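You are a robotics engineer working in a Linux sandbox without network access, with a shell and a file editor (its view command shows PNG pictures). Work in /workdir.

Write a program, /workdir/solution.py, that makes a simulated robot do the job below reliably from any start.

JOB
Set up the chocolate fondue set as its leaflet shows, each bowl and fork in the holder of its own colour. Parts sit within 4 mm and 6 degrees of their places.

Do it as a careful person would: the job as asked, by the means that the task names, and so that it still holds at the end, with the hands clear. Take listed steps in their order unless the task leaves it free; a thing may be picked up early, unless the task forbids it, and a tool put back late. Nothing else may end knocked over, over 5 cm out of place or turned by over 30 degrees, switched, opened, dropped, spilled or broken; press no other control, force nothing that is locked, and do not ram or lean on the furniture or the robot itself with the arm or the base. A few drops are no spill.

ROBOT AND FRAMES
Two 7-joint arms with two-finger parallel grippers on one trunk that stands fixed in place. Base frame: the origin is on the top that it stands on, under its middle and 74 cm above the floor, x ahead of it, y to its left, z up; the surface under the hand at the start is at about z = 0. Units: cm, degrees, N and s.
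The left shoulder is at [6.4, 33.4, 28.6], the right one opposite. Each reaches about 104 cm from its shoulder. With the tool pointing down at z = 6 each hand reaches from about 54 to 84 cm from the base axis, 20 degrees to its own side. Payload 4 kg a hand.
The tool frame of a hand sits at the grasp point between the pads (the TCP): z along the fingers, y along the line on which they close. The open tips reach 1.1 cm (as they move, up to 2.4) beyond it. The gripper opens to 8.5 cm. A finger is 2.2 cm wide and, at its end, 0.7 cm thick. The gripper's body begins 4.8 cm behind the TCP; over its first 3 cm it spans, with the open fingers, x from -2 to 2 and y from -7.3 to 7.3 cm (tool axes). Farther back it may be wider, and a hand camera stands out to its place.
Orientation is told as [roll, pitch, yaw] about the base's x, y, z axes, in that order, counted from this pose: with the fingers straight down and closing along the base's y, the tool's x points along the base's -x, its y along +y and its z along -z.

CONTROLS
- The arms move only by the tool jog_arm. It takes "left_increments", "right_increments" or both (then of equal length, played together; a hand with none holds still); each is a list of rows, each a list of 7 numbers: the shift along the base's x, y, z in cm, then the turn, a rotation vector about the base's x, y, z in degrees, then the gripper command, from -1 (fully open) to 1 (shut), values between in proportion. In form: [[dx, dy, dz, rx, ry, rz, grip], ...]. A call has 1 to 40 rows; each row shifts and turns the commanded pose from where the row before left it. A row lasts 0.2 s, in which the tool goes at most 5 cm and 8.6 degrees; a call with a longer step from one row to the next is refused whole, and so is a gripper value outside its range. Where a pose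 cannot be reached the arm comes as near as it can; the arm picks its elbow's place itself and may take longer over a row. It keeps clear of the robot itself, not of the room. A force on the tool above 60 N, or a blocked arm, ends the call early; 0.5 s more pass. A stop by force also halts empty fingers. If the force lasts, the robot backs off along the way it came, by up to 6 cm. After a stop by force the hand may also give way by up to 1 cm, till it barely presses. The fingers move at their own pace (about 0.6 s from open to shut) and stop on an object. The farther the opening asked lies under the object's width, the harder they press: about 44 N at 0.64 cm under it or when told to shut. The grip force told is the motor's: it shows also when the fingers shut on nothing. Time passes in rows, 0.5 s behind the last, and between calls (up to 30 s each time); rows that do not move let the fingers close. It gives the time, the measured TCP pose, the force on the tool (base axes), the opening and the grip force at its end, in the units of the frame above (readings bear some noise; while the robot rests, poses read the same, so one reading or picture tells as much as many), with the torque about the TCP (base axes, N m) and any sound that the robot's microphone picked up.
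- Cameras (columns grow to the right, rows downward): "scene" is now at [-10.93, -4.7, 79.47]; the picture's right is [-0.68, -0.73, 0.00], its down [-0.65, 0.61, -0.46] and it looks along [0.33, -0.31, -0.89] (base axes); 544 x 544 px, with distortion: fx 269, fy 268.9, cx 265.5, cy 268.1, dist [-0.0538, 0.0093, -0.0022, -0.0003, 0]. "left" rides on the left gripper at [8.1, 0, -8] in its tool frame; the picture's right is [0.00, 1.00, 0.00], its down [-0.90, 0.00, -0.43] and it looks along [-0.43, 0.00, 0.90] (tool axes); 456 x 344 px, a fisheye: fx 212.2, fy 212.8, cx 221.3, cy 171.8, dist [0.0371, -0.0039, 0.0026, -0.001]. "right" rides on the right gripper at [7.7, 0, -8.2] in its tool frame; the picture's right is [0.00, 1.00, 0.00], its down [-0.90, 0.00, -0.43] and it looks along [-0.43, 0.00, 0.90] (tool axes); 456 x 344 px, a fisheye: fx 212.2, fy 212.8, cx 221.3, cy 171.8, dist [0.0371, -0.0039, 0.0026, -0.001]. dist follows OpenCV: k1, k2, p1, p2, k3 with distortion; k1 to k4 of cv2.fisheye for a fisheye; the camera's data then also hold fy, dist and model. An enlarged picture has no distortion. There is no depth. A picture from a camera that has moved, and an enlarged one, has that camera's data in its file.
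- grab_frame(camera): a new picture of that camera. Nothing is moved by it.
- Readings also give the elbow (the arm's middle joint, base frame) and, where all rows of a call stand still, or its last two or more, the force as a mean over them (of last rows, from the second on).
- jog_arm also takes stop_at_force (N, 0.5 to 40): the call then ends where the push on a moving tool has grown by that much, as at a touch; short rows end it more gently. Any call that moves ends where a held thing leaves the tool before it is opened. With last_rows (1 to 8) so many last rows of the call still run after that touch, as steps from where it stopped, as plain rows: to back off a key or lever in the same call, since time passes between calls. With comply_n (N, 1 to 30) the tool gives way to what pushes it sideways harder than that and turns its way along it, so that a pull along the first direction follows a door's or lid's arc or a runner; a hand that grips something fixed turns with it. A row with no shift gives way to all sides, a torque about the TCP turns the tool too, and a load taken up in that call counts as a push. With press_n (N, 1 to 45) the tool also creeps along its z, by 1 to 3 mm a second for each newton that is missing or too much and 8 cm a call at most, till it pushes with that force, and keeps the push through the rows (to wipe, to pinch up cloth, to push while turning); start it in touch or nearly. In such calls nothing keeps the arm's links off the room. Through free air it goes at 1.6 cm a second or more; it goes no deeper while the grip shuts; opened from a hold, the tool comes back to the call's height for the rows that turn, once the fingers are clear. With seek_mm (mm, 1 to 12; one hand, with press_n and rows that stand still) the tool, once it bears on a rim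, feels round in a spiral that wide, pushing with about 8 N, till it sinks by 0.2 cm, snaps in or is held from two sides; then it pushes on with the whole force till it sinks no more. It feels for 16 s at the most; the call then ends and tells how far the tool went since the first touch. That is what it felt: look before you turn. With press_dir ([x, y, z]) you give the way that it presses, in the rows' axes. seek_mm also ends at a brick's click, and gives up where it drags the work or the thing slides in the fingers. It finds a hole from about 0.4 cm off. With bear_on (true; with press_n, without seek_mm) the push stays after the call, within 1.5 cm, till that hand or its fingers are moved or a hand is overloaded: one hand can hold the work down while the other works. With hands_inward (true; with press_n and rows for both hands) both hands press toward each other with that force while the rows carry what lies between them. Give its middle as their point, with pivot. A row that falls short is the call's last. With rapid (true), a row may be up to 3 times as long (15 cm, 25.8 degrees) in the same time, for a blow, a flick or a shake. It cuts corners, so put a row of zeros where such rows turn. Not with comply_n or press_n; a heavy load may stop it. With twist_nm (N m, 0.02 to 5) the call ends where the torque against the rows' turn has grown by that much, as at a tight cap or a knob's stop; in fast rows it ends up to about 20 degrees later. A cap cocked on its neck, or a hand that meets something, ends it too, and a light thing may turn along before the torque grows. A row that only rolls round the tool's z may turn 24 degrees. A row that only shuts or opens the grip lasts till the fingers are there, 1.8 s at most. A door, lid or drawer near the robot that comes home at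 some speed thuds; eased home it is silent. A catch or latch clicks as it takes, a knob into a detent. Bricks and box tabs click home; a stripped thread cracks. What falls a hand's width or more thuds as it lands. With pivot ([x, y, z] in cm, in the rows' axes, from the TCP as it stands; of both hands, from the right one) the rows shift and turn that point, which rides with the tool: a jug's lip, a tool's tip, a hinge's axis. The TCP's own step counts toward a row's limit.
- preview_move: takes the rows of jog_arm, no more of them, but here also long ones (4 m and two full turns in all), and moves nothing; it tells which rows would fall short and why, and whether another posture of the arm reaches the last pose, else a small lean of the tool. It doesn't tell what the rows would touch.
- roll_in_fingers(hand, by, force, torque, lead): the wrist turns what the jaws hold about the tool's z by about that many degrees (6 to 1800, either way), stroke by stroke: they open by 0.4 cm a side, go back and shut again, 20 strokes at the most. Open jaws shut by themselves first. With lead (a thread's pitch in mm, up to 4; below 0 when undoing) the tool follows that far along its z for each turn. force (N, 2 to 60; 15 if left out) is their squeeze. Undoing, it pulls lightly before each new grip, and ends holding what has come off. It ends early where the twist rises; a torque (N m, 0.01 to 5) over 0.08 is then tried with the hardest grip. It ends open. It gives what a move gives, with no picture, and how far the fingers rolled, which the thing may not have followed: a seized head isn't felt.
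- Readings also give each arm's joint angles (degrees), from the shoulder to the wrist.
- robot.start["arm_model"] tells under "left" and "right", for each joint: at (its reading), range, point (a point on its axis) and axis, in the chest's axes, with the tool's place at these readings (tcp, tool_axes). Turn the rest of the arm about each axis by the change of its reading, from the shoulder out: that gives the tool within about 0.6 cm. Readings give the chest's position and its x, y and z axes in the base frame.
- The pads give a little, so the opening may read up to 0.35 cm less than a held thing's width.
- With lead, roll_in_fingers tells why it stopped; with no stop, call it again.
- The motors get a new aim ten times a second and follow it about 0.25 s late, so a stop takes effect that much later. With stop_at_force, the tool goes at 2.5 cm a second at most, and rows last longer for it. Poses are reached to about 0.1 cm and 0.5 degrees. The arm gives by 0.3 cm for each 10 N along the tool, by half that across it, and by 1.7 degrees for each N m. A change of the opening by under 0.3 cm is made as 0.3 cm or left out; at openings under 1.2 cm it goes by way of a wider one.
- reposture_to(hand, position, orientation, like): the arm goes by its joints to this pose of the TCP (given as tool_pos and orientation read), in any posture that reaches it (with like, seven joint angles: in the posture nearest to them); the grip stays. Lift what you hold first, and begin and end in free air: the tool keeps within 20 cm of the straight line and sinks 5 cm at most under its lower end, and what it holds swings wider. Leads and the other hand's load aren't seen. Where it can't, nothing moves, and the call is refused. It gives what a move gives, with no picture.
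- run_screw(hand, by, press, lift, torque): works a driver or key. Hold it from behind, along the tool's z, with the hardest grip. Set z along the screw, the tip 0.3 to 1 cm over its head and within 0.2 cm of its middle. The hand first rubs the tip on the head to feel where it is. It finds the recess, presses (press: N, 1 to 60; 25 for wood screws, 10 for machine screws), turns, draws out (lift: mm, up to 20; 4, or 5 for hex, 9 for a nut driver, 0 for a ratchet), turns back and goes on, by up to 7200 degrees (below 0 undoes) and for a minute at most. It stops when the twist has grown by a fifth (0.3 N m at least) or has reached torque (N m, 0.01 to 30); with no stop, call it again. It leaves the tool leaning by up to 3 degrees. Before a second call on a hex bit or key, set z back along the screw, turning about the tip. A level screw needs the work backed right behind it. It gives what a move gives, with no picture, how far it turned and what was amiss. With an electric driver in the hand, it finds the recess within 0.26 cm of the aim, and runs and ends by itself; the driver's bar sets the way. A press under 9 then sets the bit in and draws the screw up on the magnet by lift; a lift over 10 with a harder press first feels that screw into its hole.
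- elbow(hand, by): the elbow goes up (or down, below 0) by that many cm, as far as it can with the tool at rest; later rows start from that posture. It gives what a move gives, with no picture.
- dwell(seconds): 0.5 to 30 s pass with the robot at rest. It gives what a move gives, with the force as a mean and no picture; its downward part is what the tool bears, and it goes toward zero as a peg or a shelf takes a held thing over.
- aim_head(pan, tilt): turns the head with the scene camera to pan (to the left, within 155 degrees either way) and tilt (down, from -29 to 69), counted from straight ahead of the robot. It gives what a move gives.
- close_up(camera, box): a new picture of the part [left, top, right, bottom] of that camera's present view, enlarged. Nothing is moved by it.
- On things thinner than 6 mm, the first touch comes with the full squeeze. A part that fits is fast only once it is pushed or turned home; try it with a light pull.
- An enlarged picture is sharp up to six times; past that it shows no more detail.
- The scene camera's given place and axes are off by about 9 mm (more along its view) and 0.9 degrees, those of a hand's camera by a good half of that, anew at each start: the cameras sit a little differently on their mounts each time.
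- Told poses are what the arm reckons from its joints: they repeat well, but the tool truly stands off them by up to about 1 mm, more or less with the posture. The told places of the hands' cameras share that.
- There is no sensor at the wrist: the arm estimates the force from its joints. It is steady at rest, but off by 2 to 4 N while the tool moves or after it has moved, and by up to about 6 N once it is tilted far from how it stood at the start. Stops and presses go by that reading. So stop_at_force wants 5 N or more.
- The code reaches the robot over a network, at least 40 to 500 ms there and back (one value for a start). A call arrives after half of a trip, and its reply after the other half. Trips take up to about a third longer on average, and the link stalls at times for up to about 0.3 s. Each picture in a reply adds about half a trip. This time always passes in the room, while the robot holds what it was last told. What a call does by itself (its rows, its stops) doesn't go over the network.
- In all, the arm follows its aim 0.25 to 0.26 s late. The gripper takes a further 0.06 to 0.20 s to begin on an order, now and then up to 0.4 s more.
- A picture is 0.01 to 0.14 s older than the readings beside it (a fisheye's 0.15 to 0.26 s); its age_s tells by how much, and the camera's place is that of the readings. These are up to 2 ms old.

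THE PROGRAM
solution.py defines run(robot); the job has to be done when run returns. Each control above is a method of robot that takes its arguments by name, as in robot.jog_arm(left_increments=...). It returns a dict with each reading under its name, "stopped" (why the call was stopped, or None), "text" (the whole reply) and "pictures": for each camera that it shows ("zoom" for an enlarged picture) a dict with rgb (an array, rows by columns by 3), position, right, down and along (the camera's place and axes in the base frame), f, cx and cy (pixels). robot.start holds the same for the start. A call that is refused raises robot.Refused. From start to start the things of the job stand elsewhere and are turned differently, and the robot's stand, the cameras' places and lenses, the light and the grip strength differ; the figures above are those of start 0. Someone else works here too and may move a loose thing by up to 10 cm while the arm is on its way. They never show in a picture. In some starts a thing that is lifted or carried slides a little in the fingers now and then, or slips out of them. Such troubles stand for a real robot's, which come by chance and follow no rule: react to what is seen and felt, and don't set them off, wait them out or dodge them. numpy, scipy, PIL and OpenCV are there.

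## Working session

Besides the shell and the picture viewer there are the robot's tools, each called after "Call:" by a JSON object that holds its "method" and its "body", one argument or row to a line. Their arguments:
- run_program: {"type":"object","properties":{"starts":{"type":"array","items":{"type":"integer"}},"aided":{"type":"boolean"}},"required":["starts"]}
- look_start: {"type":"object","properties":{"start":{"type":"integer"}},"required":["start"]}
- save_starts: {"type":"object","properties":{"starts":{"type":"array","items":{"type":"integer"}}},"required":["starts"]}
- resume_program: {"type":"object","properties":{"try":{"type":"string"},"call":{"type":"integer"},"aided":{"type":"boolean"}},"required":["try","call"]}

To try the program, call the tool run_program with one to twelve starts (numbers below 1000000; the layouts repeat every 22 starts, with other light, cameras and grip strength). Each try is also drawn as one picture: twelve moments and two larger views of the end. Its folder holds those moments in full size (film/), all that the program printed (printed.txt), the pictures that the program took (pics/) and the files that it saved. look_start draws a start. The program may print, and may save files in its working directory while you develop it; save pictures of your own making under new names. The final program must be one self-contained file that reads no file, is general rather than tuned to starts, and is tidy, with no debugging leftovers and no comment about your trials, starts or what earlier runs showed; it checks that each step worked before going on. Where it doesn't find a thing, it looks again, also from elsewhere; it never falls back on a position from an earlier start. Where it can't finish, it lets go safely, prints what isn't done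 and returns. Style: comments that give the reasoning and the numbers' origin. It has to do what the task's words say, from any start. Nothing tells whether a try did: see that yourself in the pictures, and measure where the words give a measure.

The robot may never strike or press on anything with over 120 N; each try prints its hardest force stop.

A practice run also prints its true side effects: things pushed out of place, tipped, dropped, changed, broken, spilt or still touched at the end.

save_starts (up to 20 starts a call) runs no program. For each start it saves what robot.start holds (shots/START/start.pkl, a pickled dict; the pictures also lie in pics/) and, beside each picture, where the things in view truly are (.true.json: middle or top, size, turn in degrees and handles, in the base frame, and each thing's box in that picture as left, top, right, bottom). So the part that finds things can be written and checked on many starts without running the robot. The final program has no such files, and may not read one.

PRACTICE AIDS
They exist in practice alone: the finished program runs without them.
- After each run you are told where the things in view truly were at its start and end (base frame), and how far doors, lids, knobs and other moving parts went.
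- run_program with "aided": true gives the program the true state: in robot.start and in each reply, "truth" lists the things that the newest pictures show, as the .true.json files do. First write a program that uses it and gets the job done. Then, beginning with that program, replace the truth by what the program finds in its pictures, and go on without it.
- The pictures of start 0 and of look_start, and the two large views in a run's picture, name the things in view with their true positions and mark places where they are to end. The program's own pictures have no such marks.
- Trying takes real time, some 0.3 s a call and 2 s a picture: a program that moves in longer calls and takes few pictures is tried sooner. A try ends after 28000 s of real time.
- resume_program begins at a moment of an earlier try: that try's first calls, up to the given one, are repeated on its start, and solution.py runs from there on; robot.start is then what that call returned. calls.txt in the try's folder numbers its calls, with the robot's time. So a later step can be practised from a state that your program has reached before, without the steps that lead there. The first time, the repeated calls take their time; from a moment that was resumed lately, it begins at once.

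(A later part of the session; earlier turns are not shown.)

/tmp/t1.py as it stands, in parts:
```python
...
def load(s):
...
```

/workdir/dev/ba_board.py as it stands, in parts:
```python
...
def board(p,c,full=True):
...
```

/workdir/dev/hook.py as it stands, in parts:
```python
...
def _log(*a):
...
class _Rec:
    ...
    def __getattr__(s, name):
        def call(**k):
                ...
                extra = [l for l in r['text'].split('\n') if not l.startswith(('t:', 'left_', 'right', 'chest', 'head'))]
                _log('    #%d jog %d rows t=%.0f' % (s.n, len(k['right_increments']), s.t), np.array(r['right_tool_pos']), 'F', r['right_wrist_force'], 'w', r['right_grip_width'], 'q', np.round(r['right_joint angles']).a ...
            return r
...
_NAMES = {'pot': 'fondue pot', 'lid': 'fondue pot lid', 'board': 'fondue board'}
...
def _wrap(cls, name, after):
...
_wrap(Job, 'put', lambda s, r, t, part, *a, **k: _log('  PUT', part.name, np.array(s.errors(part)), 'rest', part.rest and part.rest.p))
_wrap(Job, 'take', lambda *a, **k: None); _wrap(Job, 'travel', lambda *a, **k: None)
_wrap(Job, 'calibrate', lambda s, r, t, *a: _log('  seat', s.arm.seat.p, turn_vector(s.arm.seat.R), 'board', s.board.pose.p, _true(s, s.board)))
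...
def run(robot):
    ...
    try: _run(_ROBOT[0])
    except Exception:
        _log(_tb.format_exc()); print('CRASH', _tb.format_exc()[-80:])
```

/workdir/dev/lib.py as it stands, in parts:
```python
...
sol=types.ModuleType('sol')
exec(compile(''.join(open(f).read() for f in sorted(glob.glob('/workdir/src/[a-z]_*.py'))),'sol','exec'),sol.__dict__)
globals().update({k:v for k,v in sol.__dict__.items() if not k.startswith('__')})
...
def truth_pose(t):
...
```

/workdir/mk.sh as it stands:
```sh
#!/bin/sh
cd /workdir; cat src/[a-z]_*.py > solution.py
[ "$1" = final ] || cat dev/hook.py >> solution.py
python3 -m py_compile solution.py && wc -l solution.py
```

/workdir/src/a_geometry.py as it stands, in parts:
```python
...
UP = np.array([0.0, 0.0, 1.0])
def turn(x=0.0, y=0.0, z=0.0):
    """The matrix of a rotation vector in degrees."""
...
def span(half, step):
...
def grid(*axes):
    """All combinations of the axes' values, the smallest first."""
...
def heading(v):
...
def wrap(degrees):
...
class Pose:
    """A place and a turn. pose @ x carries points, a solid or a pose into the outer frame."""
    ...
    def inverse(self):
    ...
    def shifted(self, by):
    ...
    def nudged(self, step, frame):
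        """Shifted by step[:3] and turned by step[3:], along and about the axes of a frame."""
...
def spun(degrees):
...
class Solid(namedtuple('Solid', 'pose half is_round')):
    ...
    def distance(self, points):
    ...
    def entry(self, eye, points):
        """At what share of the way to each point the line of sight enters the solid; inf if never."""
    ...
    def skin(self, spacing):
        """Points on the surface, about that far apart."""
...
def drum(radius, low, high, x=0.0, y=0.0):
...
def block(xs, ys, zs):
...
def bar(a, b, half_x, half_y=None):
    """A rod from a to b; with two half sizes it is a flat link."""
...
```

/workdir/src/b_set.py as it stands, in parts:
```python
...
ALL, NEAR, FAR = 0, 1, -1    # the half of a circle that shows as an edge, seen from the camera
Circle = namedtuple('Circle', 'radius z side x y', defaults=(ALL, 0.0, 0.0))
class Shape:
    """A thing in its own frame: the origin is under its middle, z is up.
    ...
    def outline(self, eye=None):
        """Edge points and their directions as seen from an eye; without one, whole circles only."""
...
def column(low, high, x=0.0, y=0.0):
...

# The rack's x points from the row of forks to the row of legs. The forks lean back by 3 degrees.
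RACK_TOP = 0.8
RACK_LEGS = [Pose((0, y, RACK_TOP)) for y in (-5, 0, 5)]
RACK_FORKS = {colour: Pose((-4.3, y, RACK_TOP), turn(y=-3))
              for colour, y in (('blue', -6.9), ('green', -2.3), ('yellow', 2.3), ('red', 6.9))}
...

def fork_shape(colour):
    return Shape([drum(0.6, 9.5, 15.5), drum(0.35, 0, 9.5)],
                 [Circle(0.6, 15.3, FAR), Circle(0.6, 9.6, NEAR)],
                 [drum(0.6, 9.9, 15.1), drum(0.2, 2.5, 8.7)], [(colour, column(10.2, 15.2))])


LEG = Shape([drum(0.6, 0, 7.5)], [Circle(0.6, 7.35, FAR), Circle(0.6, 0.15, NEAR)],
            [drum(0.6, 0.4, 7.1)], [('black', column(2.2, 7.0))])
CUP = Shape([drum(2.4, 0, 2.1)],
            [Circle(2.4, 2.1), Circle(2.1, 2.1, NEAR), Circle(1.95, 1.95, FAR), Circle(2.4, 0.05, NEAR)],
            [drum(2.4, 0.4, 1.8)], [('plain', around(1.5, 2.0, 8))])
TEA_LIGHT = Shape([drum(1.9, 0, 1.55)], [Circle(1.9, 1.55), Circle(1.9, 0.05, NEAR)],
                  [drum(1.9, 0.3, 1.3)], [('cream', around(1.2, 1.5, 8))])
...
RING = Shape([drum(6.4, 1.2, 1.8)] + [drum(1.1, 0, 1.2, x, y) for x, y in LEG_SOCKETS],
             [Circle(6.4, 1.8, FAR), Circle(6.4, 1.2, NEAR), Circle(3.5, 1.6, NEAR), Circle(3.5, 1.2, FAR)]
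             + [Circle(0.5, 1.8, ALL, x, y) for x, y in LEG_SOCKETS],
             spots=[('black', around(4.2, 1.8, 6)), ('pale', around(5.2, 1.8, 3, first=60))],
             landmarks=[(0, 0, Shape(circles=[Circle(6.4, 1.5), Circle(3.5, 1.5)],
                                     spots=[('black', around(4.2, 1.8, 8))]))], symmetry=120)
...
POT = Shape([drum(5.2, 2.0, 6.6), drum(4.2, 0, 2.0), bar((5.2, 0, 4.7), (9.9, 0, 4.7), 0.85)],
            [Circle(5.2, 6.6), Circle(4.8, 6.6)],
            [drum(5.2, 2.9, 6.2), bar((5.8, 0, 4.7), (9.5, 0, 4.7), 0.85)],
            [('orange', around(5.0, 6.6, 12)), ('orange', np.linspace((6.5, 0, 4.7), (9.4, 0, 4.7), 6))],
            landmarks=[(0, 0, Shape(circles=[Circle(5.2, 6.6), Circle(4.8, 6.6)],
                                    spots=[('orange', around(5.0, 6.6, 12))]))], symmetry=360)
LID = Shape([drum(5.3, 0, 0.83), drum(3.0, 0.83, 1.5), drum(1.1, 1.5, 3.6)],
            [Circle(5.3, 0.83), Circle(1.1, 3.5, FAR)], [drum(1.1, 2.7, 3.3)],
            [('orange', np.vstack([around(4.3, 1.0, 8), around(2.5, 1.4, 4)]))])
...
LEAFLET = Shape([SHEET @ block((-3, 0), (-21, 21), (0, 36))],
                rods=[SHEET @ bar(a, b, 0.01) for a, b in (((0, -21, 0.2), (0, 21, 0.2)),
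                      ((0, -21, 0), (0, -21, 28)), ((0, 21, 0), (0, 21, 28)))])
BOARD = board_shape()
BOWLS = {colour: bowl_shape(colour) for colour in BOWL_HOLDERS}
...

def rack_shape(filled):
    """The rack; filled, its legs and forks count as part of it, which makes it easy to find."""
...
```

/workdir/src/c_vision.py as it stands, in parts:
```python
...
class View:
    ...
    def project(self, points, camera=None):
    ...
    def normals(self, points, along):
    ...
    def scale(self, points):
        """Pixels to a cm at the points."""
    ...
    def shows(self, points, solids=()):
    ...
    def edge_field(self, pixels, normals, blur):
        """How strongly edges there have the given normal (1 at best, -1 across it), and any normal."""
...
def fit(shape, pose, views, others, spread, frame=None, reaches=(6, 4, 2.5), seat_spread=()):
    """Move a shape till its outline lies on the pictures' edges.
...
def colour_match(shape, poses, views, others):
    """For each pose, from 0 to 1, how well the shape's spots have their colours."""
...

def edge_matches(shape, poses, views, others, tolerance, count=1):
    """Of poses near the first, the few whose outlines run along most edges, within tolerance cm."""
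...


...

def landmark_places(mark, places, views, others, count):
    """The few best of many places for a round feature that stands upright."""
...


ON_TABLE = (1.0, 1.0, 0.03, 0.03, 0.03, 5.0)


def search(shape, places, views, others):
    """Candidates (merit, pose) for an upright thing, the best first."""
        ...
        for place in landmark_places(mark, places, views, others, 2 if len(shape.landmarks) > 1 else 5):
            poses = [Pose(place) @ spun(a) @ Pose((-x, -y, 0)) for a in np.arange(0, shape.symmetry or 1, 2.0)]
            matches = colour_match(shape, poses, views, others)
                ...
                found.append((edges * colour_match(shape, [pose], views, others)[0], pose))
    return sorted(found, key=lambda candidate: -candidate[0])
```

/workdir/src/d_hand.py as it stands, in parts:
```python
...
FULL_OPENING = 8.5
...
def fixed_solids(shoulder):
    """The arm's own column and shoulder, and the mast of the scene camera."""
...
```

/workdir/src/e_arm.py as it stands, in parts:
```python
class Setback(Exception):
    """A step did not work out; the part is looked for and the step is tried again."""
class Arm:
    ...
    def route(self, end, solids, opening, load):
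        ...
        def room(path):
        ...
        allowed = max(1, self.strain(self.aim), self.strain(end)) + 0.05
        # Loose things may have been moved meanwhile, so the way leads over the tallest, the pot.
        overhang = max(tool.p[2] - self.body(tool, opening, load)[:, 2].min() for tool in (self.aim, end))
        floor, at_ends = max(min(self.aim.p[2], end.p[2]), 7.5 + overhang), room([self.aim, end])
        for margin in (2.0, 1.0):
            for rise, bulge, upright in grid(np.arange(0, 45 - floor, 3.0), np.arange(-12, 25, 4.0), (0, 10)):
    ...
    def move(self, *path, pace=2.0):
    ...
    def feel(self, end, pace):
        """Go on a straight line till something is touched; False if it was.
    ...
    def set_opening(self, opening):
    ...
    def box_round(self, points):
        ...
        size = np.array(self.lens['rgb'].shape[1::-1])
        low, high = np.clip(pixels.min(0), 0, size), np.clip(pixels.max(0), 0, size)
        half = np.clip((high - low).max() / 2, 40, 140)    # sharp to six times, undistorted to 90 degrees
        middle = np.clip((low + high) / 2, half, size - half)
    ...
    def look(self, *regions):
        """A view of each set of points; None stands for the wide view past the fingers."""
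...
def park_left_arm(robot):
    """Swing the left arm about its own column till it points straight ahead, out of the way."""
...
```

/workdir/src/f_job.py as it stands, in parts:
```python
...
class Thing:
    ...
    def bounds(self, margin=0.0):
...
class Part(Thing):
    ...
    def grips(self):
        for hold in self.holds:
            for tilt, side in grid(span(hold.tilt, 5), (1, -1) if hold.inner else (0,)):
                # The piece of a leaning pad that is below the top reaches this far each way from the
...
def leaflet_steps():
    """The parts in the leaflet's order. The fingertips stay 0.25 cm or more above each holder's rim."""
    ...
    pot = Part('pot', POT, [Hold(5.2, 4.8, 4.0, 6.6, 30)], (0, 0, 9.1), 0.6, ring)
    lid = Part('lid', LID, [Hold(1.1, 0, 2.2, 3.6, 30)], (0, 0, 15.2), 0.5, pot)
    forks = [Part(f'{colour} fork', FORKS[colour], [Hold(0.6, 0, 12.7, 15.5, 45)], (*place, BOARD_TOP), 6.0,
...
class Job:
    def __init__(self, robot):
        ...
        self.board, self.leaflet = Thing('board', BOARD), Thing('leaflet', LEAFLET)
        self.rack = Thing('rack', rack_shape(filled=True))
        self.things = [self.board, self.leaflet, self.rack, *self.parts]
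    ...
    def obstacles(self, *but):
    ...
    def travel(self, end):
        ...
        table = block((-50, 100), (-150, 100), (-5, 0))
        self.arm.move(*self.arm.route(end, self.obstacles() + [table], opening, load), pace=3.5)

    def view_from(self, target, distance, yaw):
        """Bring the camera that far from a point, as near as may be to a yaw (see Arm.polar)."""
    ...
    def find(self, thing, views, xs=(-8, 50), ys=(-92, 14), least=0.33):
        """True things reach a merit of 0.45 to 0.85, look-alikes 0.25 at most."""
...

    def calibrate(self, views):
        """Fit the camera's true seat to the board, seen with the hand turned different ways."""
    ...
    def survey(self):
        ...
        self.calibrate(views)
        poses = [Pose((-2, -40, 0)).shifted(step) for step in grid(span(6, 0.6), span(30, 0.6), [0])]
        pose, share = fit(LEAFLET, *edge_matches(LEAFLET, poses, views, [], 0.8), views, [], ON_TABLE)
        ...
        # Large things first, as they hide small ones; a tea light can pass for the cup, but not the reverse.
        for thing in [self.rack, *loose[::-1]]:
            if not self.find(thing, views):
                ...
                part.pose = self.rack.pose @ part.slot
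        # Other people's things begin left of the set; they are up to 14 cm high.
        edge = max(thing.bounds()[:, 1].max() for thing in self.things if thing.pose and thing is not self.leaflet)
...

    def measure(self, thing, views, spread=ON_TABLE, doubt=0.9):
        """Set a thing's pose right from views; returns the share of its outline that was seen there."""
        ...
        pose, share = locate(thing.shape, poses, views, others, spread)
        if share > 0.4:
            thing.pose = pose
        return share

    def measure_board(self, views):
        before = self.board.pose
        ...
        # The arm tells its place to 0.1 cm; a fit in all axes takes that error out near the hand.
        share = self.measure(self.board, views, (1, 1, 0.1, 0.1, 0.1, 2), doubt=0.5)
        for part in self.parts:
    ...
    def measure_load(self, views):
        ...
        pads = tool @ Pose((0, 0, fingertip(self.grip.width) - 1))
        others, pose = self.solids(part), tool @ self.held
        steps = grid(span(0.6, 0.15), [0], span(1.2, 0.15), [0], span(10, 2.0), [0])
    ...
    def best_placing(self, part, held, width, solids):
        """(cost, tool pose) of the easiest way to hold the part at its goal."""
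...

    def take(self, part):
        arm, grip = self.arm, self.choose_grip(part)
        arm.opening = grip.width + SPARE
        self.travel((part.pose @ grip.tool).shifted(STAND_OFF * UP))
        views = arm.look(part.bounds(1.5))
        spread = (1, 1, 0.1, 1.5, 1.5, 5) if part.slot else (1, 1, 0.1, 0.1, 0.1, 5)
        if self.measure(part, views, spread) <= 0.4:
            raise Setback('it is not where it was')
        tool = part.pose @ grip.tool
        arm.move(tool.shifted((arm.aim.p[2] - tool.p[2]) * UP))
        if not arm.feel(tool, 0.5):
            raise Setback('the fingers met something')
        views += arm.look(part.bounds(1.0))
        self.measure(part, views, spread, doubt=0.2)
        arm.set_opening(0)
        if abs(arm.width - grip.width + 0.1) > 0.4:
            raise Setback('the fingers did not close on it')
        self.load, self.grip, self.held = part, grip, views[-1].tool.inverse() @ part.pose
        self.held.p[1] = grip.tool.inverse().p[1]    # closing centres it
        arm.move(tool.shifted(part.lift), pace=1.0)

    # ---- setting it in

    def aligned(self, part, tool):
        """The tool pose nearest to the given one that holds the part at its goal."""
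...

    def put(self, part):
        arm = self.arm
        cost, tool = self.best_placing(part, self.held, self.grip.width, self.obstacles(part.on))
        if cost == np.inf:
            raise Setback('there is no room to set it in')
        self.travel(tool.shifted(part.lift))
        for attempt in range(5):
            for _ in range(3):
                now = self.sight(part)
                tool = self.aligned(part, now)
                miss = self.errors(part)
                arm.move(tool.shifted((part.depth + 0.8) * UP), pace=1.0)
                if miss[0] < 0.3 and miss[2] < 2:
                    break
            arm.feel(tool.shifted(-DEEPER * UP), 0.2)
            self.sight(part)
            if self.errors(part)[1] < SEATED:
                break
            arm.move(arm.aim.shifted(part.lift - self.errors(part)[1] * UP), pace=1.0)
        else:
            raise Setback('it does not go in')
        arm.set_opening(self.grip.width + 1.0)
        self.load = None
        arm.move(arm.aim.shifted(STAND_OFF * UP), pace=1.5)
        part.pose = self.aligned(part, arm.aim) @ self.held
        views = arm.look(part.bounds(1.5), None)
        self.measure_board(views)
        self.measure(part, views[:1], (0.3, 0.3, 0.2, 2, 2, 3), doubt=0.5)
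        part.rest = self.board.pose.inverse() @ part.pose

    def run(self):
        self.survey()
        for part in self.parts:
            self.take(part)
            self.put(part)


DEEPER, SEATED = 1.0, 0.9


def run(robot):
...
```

View /tmp/a.png

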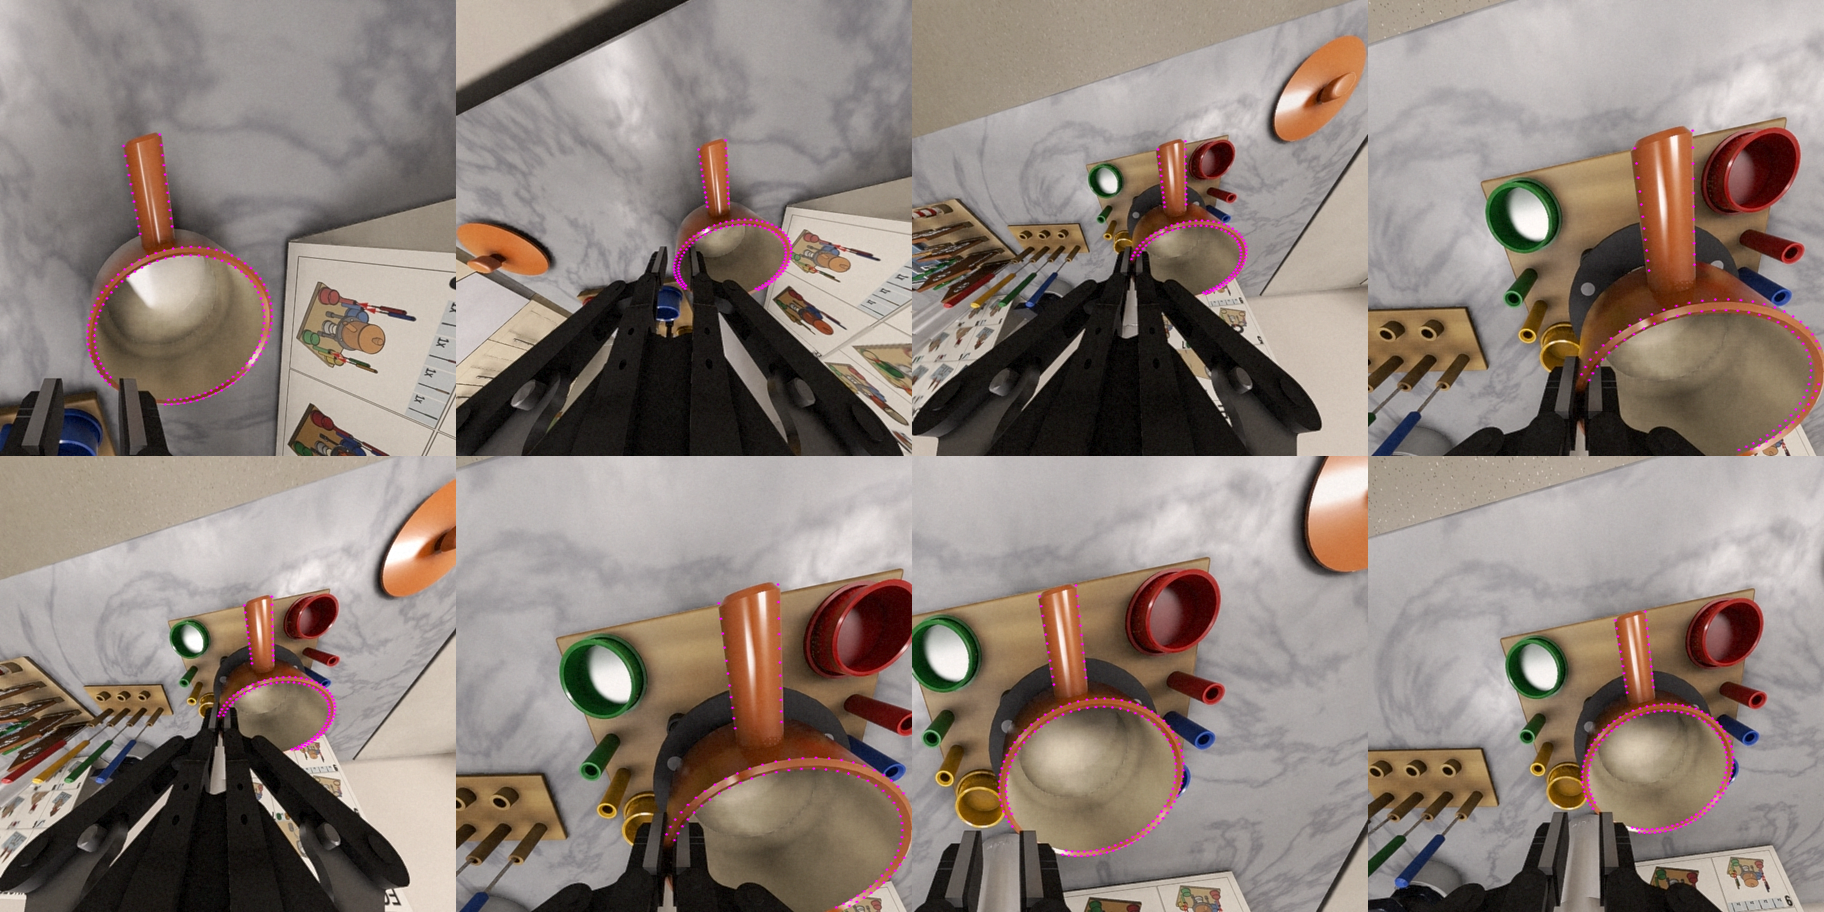

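```bash
cd /workdir; cat > dev/ed.py <<'EOF'
def sub(p,old,new,n=1):
    s=open(p).read(); assert s.count(old)>=1,(p,old); open(p,'w').write(s.replace(old,new) if n==0 else s.replace(old,new,n))
def cut(p,a,b,new):
    s=open(p).read(); i=s.index(a); j=s.index(b,i) if b else len(s); open(p,'w').write(s[:i]+new+s[j:])
A,B,C,D,E,F=['/workdir/src/'+n+'.py' for n in 'a_geometry b_set c_vision d_hand e_arm f_job'.split()]
H='/workdir/dev/hook.py'
EOF
python3 - <<'EOF'
import sys;sys.path.insert(0,'dev')
from ed import *
cut(B,"def fork_shape","LEG = ",'''def fork_shape(colour):
    prongs = [Circle(0.09, 0.03, NEAR, 0, y) for y in (-0.25, 0.25)]
    return Shape([drum(0.6, 9.2, 15.5), drum(0.2, 0, 9.2)], [Circle(0.6, 15.3, FAR), Circle(0.6, 9.4, NEAR), *prongs],
                 [drum(0.6, 9.7, 15.0), drum(0.2, 2.8, 8.7)], [(colour, column(10.0, 15.0))])


''')
sub(B,"""            [drum(5.2, 2.9, 6.2), bar((5.8, 0, 4.7), (9.5, 0, 4.7), 0.85)],""","""            [bar((5.8, 0, 4.7), (7.5, 0, 4.7), 0.85), bar((7.7, 0, 4.7), (9.5, 0, 4.7), 0.85)],""")
cut(B,"def rack_shape",None,'''def rack_shape(items=()):
    """The rack. Counting the (slot, shape) items that stand in it as part of it makes it easy to find."""
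    tubes = [drum(0.8, RACK_TOP, 6.8, *slot.p[:2]) for slot in RACK_FORKS.values()]
    sockets = [drum(1.0, RACK_TOP, 2.0, *slot.p[:2]) for slot in RACK_LEGS]
    solids = [block((-6.8, 2.5), (-9.5, 9.5), (0, RACK_TOP - 0.05)), *tubes, *sockets]
    return Shape(solids + [slot @ solid for slot, shape in items for solid in shape.solids],
                 [Circle(s.half[0], s.pose.p[2] + s.half[2], ALL, *s.pose.p[:2]) for s in tubes + sockets],
                 tubes + [slot @ LEG.rods[0] for slot, shape in items if shape is LEG],
                 [(colour, slot @ points) for slot, shape in items for colour, points in shape.spots],
                 [(*slot.p[:2], Shape(spots=[(shape.spots[0][0], column(11, 16))]))
                  for slot, shape in items if shape is not LEG], symmetry=360)


''')
sub(B,"The forks lean back by 3 degrees.","")
sub(B,"row of legs. \n","row of legs.\n")
sub(B,"Pose((-4.3, y, RACK_TOP), turn(y=-3))","Pose((-4.3, y, RACK_TOP))")
cut(C,"def edge_matches","def landmark_places",'''def edge_matches(shape, pose, steps, frame, views, others, tolerance, count=1):
    """Of the steps from a pose, the few that lay its outline along most edges, within tolerance cm."""
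    moves = frame.R @ Rotation.from_rotvec(steps[:, 3:], degrees=True).as_matrix() @ frame.R.T
    turns = (moves @ pose.R).transpose(0, 2, 1).astype(np.float32)
    places = (frame @ steps[:, :3] + moves @ (pose.p - frame.p))[:, None].astype(np.float32)
    total = np.zeros(len(steps))
    for view in views:
        points, along = shape.outline(pose.inverse() @ view.camera.p)
        free = np.ones(len(points), bool)
        for solid in others:
            free &= solid.entry(view.camera.p, pose @ points) > 1
        keep = np.flatnonzero(free)[::1 + free.sum() // 120]
        if len(keep):
            points, along = points[keep] @ turns + places, along[keep] @ turns
            blur = np.ceil(0.5 * tolerance * view.scale(points[0]))
            aligned, _ = view.edge_field(view.project(points), view.normals(points, along), blur)
            # A hidden point counts as a middling one, so that no pose wins by showing more of itself.
            shown = view.shows(points)
            total += np.where(shown, aligned, aligned[shown].mean() if shown.any() else 0).sum(1)
    corners, best = shape.solids[0].skin(50) @ turns + places, []
    while len(best) < count and total.max() > -np.inf:
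        best.append(pose.nudged(steps[total.argmax()], frame))
        total[np.linalg.norm(corners - corners[total.argmax()], axis=2).max(1) < 2.5 * tolerance] = -np.inf
    return best


# How a thing may differ from its expected pose, in three shifts and three turns: how far it is
# searched for, and how far a fit may move it from there.
Play = namedtuple('Play', 'search spread')
ON_TABLE = Play((0.9, 0.9, 0, 0, 0, 6), (1, 1, 0.1, 0.1, 0.1, 5))
IN_RACK = Play((1.2, 1.2, 0, 4, 4, 0), (1, 1, 0.05, 2, 2, 1))
IN_FINGERS = Play((0.6, 0, 1.2, 0, 10, 0), (0.07, 0.05, 0.07, 0.7, 2, 1))
IN_SEAT = Play((0.3, 0.3, 0, 4, 4, 0), (0.3, 0.3, 0.1, 2, 2, 3))


def locate(shape, pose, views, others, play, frame):
    """Fit from the expected pose and from the likeliest others; the expected one wins a close call."""
    steps = grid(*(span(half, step) for half, step in zip(play.search, (0.15,) * 3 + (2.0,) * 3)))
    starts = [pose, *edge_matches(shape, pose, steps, frame, views, others, 0.12, 4)]
    fits = [fit(shape, start, views, others, play.spread, frame, (4, 2.5, 2)) for start in starts]
    return max(fits, key=lambda result: result[1] + 0.05 * (result is fits[0]))


''')
cut(C,"ON_TABLE = (1.0","def search","")
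cut(C,"            poses = [Pose(place) @ spun(a)","    return sorted(found",'''            yaws = np.arange(0, shape.symmetry or 1, 2.0)
            poses = [Pose(place) @ spun(yaw) @ Pose((-x, -y, 0)) for yaw in yaws]
            matches = colour_match(shape, poses, views, others)
            if matches.max() > 0.2:
                turns = wrap(yaws[matches > 0.75 * matches.max()] - yaws[matches.argmax()])
                steps = grid(span(0.6, 0.2), span(0.6, 0.2), [0], [0], [0], turns)
                pose, = edge_matches(shape, poses[matches.argmax()], steps, Pose(place), views, others, 0.2)
                pose, edges = fit(shape, pose, views, others, ON_TABLE.spread, reaches=(4, 2.5))
                found.append((edges * colour_match(shape, [pose], views, others)[0], pose))
''')
cut(E,"        # Loose things may have been moved","        for margin in",'''        # Loose things may have been moved meanwhile, so the empty hand passes over the tallest, the
        # pot. A load is carried low, where a fall would do least harm.
        floor, at_ends = max(min(self.aim.p[2], end.p[2]), 0 if len(load) else 10), room([self.aim, end])
''')
sub(E,"""        low, high = np.clip(pixels.min(0), 0, size), np.clip(pixels.max(0), 0, size)
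""","""        size[1] = min(size[1], 280)    # lower down there is only the hand
        low, high = np.clip(pixels.min(0), 0, size), np.clip(pixels.max(0), 0, size)
""")
# job
sub(F,"rack_shape(filled=True))","rack_shape())")
sub(F,"opening, load), pace=3.5)","opening, load), pace=2.0 if self.load else 3.5)")
cut(F,"        poses = [Pose((-2, -40, 0))","        loose = ",'''        behind, steps = Pose((-2, -40, 0)), grid(span(6, 0.6), span(30, 0.6), [0], [0], [0], [0])
        pose, share = fit(LEAFLET, *edge_matches(LEAFLET, behind, steps, behind, views, [], 0.8), views, [],
                          ON_TABLE.spread)
        self.leaflet.pose = pose if share > 0.5 else None
''')
cut(F,"        for thing in [self.rack, *loose","        # Other people's",'''        if not self.find_rack(views):
            raise Setback('the rack was not found')
        for thing in loose[::-1]:
            if not self.find(thing, views):
                raise Setback(f'the {thing.name} was not found')
''')
sub(F,"    def calibrate(self",'''    def find_rack(self, views):
        racked = [part for part in self.parts if part.slot]
        for part in racked:
            part.pose = None
        self.rack.shape = rack_shape([(part.slot, part.shape) for part in racked])
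        found = self.find(self.rack, views, least=0.25)
        self.rack.shape = rack_shape()
        for part in racked:
            part.pose = self.rack.pose and self.rack.pose @ part.slot
        return found

    def calibrate(self''')
cut(F,"    def measure(self","    def measure_board",'''    def measure(self, thing, views, play):
        """Set a thing's pose right from views; returns the share of its outline that was seen there."""
        if not thing.shape.symmetry:
            play = play._replace(search=play.search[:5] + (0,))
        middle = Pose((thing.pose @ thing.shape.solids[0]).pose.p)
        pose, share = locate(thing.shape, thing.pose, views, self.solids(thing), play, middle)
        if share > 0.4:
            thing.pose = pose
        return share

''')
sub(F,"self.measure(self.board, views, (1, 1, 0.1, 0.1, 0.1, 2), doubt=0.5)","self.measure(self.board, views, ON_TABLE._replace(search=(0.6, 0.6, 0, 0, 0, 0)))")
cut(F,"        others, pose = self.solids(part), tool @ self.held","        if share > 0.4:\n            self.held",'''        pose, share = locate(part.shape, tool @ self.held, views, self.solids(part), IN_FINGERS, pads)
''')
sub(F,"""            for tilt, side in grid(span(hold.tilt, 5), (1, -1) if hold.inner else (0,)):""","""            # A rod must not point away from the camera, or its lower end would be hidden.
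            tilts = [tilt for tilt in span(hold.tilt, 5) if tilt >= 0 or hold.top < 7]
            for tilt, side in grid(tilts, (1, -1) if hold.inner else (0,)):""")
sub(F,"(0, 0, 15.2), 0.5, pot)","(0, 0, 15.1), 0.6, pot)")
cut(F,"    def take(self","    # ---- setting it in",'''    def take(self, part):
        arm, grip = self.arm, self.choose_grip(part)
        arm.opening = grip.width + SPARE
        self.travel((part.pose @ grip.tool).shifted(STAND_OFF * UP))
        views = arm.look(part.bounds(1.5))
        play = IN_RACK if part.slot else ON_TABLE
        if self.measure(part, views, play) <= 0.55:
            raise Setback('it is not where it was')
        tool = part.pose @ grip.tool
        arm.move(tool.shifted((arm.aim.p[2] - tool.p[2]) * UP))
        if not arm.feel(tool, 0.5):
            raise Setback('the fingers met something')
        views += arm.look(part.bounds(1.0))
        if self.measure(part, views, play._replace(search=(0,) * 6)) <= 0.55:
            raise Setback('it is not where it was')
        arm.set_opening(0)
        if abs(arm.width - grip.width + 0.1) > 0.4:
            raise Setback('the fingers did not close on it')
        self.load, self.grip, self.held = part, grip, views[-1].tool.inverse() @ part.pose
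        self.held.p[1] = grip.tool.inverse().p[1]    # closing centres it
        part.slot = None
        arm.move(tool.shifted(part.lift), pace=1.0)

''')
cut(F,"    def put(self",None,'''    def put(self, part):
        arm = self.arm
        for attempt in range(8):
            cost, tool = self.best_placing(part, self.held, self.grip.width, self.obstacles(part.on))
            if cost == np.inf:
                raise Setback('there is no room to set it in')
            above = (part.depth + 3.5) * UP
            self.travel(tool.shifted(above))
            tool = self.aligned(part, self.sight(part))
            sideways, _, tilt, _ = self.errors(part)
            if sideways > 0.6 or tilt > 3:
                continue
            arm.move(tool.shifted(above), tool.shifted((part.depth + 1.0) * UP), pace=1.0)
            arm.feel(tool.shifted(-0.2 * UP), 0.25)
            part.pose = arm.tool @ self.held
            if self.errors(part)[1] < 0.25:
                break
            arm.move(tool.shifted(above), pace=1.0)
        else:
            raise Setback('it does not go in')
        arm.set_opening(self.grip.width + 1.0)
        self.load = None
        arm.move(arm.aim.shifted(STAND_OFF * UP), pace=1.5)
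        part.pose = self.aligned(part, arm.aim) @ self.held
        views = arm.look(part.bounds(1.5), None)
        self.measure_board(views)
        self.measure(part, views[:1], IN_SEAT)
        part.rest = self.board.pose.inverse() @ part.pose

    def refind(self, part):
        arm = self.arm
        if self.load:
            part.pose = arm.tool @ self.held
            if arm.width > self.grip.width - 0.4:
                raise SystemExit
        self.load, where, views = None, part.pose.p * (1, 1, 0), []
        part.pose = None
        arm.move(arm.aim.shifted(5 * UP))
        arm.set_opening(FULL_OPENING)
        for yaw in (-50, 50):
            self.view_from(where, 32, yaw)
            views += arm.look(None)
        return self.find_rack(views) if part.slot else self.find(part, views)

    def run(self):
        self.survey()
        for part in self.parts:
            for attempt in range(3):
                try:
                    self.take(part)
                    self.put(part)
                    break
                except Setback as setback:
                    print(part.name, setback)
                    if not self.refind(part):
                        print('lost')
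                        if 'leg' in part.name or 'ring' in part.name or 'pot' in part.name:
                            return
                        break


def run(robot):
    park_left_arm(robot)
    Job(robot).run()
''')
sub(H,"_wrap(Job, 'take',","""def _rf(s, r, t, part):
    n = _NAMES.get(part.name, part.name).replace(' bowl', ' dip bowl').replace(' fork', ' fondue fork')
    _log('  REFIND', part.name, r, [(t['centre'], t['tilt'], t['foot_top_z']) for t in s.arm.robot.truth if t['name'] == n or n[:3] == 'leg' == t['name'][-3:]])
_wrap(Job, 'refind', _rf)
_wrap(Job, 'take',""")
sub(H,"    except Exception:","    except BaseException:")
sub(H,"""                _log('    #%d jog""","""                if r['stopped'] and 'left the tool' in r['stopped']: _log('  DROP')
                _log('    #%d jog""")
EOF
cat > /tmp/t4.py <<'EOF'
import sys;sys.path.insert(0,'/workdir/dev');sys.path.insert(0,'/tmp')
from lib import *
from t1 import load
items=[('rack',rack_shape([(p.slot,p.shape) for p in leaflet_steps() if p.slot])),('pot ring',RING),('fondue pot',POT),('fondue pot lid',LID)]+[(c+' dip bowl',BOWLS[c]) for c in BOWLS]+[('tea light',TEA_LIGHT),('burner cup',CUP)]
for s in map(int,sys.argv[1:]):
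    o,views,T,mount,white=load(s); t0=time.time()
    tb=truth_pose([t for t in T if t['name']=='fondue board'][0])
    allp=grid(np.arange(-8,50,.4),np.arange(-92,14,.4),[0]); cb=search(BOARD,allp,views,[])
    b,e=fit(BOARD,tb,views,[],(.05,.05,.01,.01,.01,.3),reaches=(12,10,8,6,4,3,2),seat_spread=(.7,.7,.7,.7,.7,.7))
    others=[b@x for x in BOARD.solids]
    out='%2d b%.2f(%.1f) %.2f'%(s,cb[0][0],np.linalg.norm(cb[0][1].p-tb.p),e)
    for n,sh in items:
        places=allp
        for x in others+fixed_solids((6,-33,28.6)): places=places[x.distance(places+0.5*UP)>1.0]
        c=search(sh,places,views,others)
        tt=[t for t in T if t['name']==n]
        if n=='rack':
            L=[t for t in T if t['name']=='stand leg']; tp=Pose(np.r_[np.mean([t['centre'][:2] for t in L],0),0],turn(z=L[0]['yaw']-90))
        else: tp=truth_pose(tt[0]) if tt else Pose()
        good=[(m,p) for m,p in c if np.linalg.norm(p.p-tp.p)<1]; bad=[(m,p) for m,p in c if np.linalg.norm(p.p-tp.p)>=1]
        out+=' | %2d/%2d'%(100*good[0][0] if good else -1,100*bad[0][0] if bad else 0)
        if good and sh.symmetry: out+=' %+.0f'%(wrap((heading(good[0][1].R[:,0])-heading(tp.R[:,0]))*360/sh.symmetry)*sh.symmetry/360)
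        if c: others+=[c[0][1]@x for x in sh.solids]
    print(out,'%.0fs'%(time.time()-t0))
EOF
(python3 /tmp/t4.py 0 2 4 5 7 > /tmp/p1.txt 2>&1 & python3 /tmp/t4.py 11 14 15 16 17 > /tmp/p2.txt 2>&1; wait); cat /tmp/p1.txt /tmp/p2.txt | cut -c1-300
```

```text
 0 b0.48(0.3) 0.67 | 25/ 5 +0 | 65/ 7 +0 | 58/17 +1 | 71/ 9 | 62/ 0 | 58/ 0 | 54/ 4 | 53/ 8 | 83/19 | 60/20 17s
 2 b0.59(0.1) 0.72 | 33/ 3 +1 | 73/20 +0 | 65/12 +1 | 77/ 0 | 68/ 0 | 64/ 0 | 55/13 | 63/ 9 | 78/27 | 77/17 16s
 4 b0.56(0.3) 0.71 | 33/ 3 +0 | 63/ 8 +0 | 62/ 9 +0 | 69/17 | 77/ 4 | 60/ 7 | 55/ 0 | 66/ 8 | 87/58 | 71/21 16s
 5 b0.52(0.1) 0.66 | 30/ 3 -1 | 64/ 7 -0 | 55/ 7 -1 | 67/11 | 59/ 7 | 56/ 8 | 55/ 0 | 57/ 0 | 82/25 | 69/22 17s
 7 b0.52(0.3) 0.74 | 33/ 5 +0 | 69/22 +0 | 69/13 +0 | 72/ 0 | 67/11 | 61/13 | 56/ 7 | 59/17 | 86/18 | 64/18 18s
11 b0.23(1.1) 0.77 | 35/ 0 +0 | 68/ 9 -0 | 60/19 +1 | 72/ 0 | 70/ 6 | 72/ 0 | 53/ 0 | 69/10 | 87/29 | 69/25 17s
14 b0.63(0.3) 0.79 | 36/ 9 +0 | 71/18 +0 | 70/14 +0 | 69/17 | 76/13 | 74/10 | 52/14 | 68/14 | 89/19 | 65/19 17s
15 b0.52(0.5) 0.78 | 36/ 8 +0 | 69/ 7 -0 | 75/16 +0 | 68/11 | 70/ 8 | 66/15 | 51/ 7 | 69/10 | 88/32 | 71/18 17s
16 b0.49(0.4) 0.74 | 37/ 3 -1 | 68/12 -0 | 61/15 +1 | 64/16 | 65/ 5 | 71/ 0 | 52/ 6 | 62/ 0 | 82/22 | 59/20 18s
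17 b0.35(0.8) 0.73 | 34/ 8 +1 | 73/20 +1 | 60/11 +1 | 81/24 | 64/ 0 | 57/19 | 60/ 9 | 60/13 | 90/16 | 62/17 18s
```

```bash
cd /workdir; sed -i 's/views, least=0.25)/views, least=0.15)/' src/f_job.py; ./mk.sh
```

```text
1293 solution.py
```

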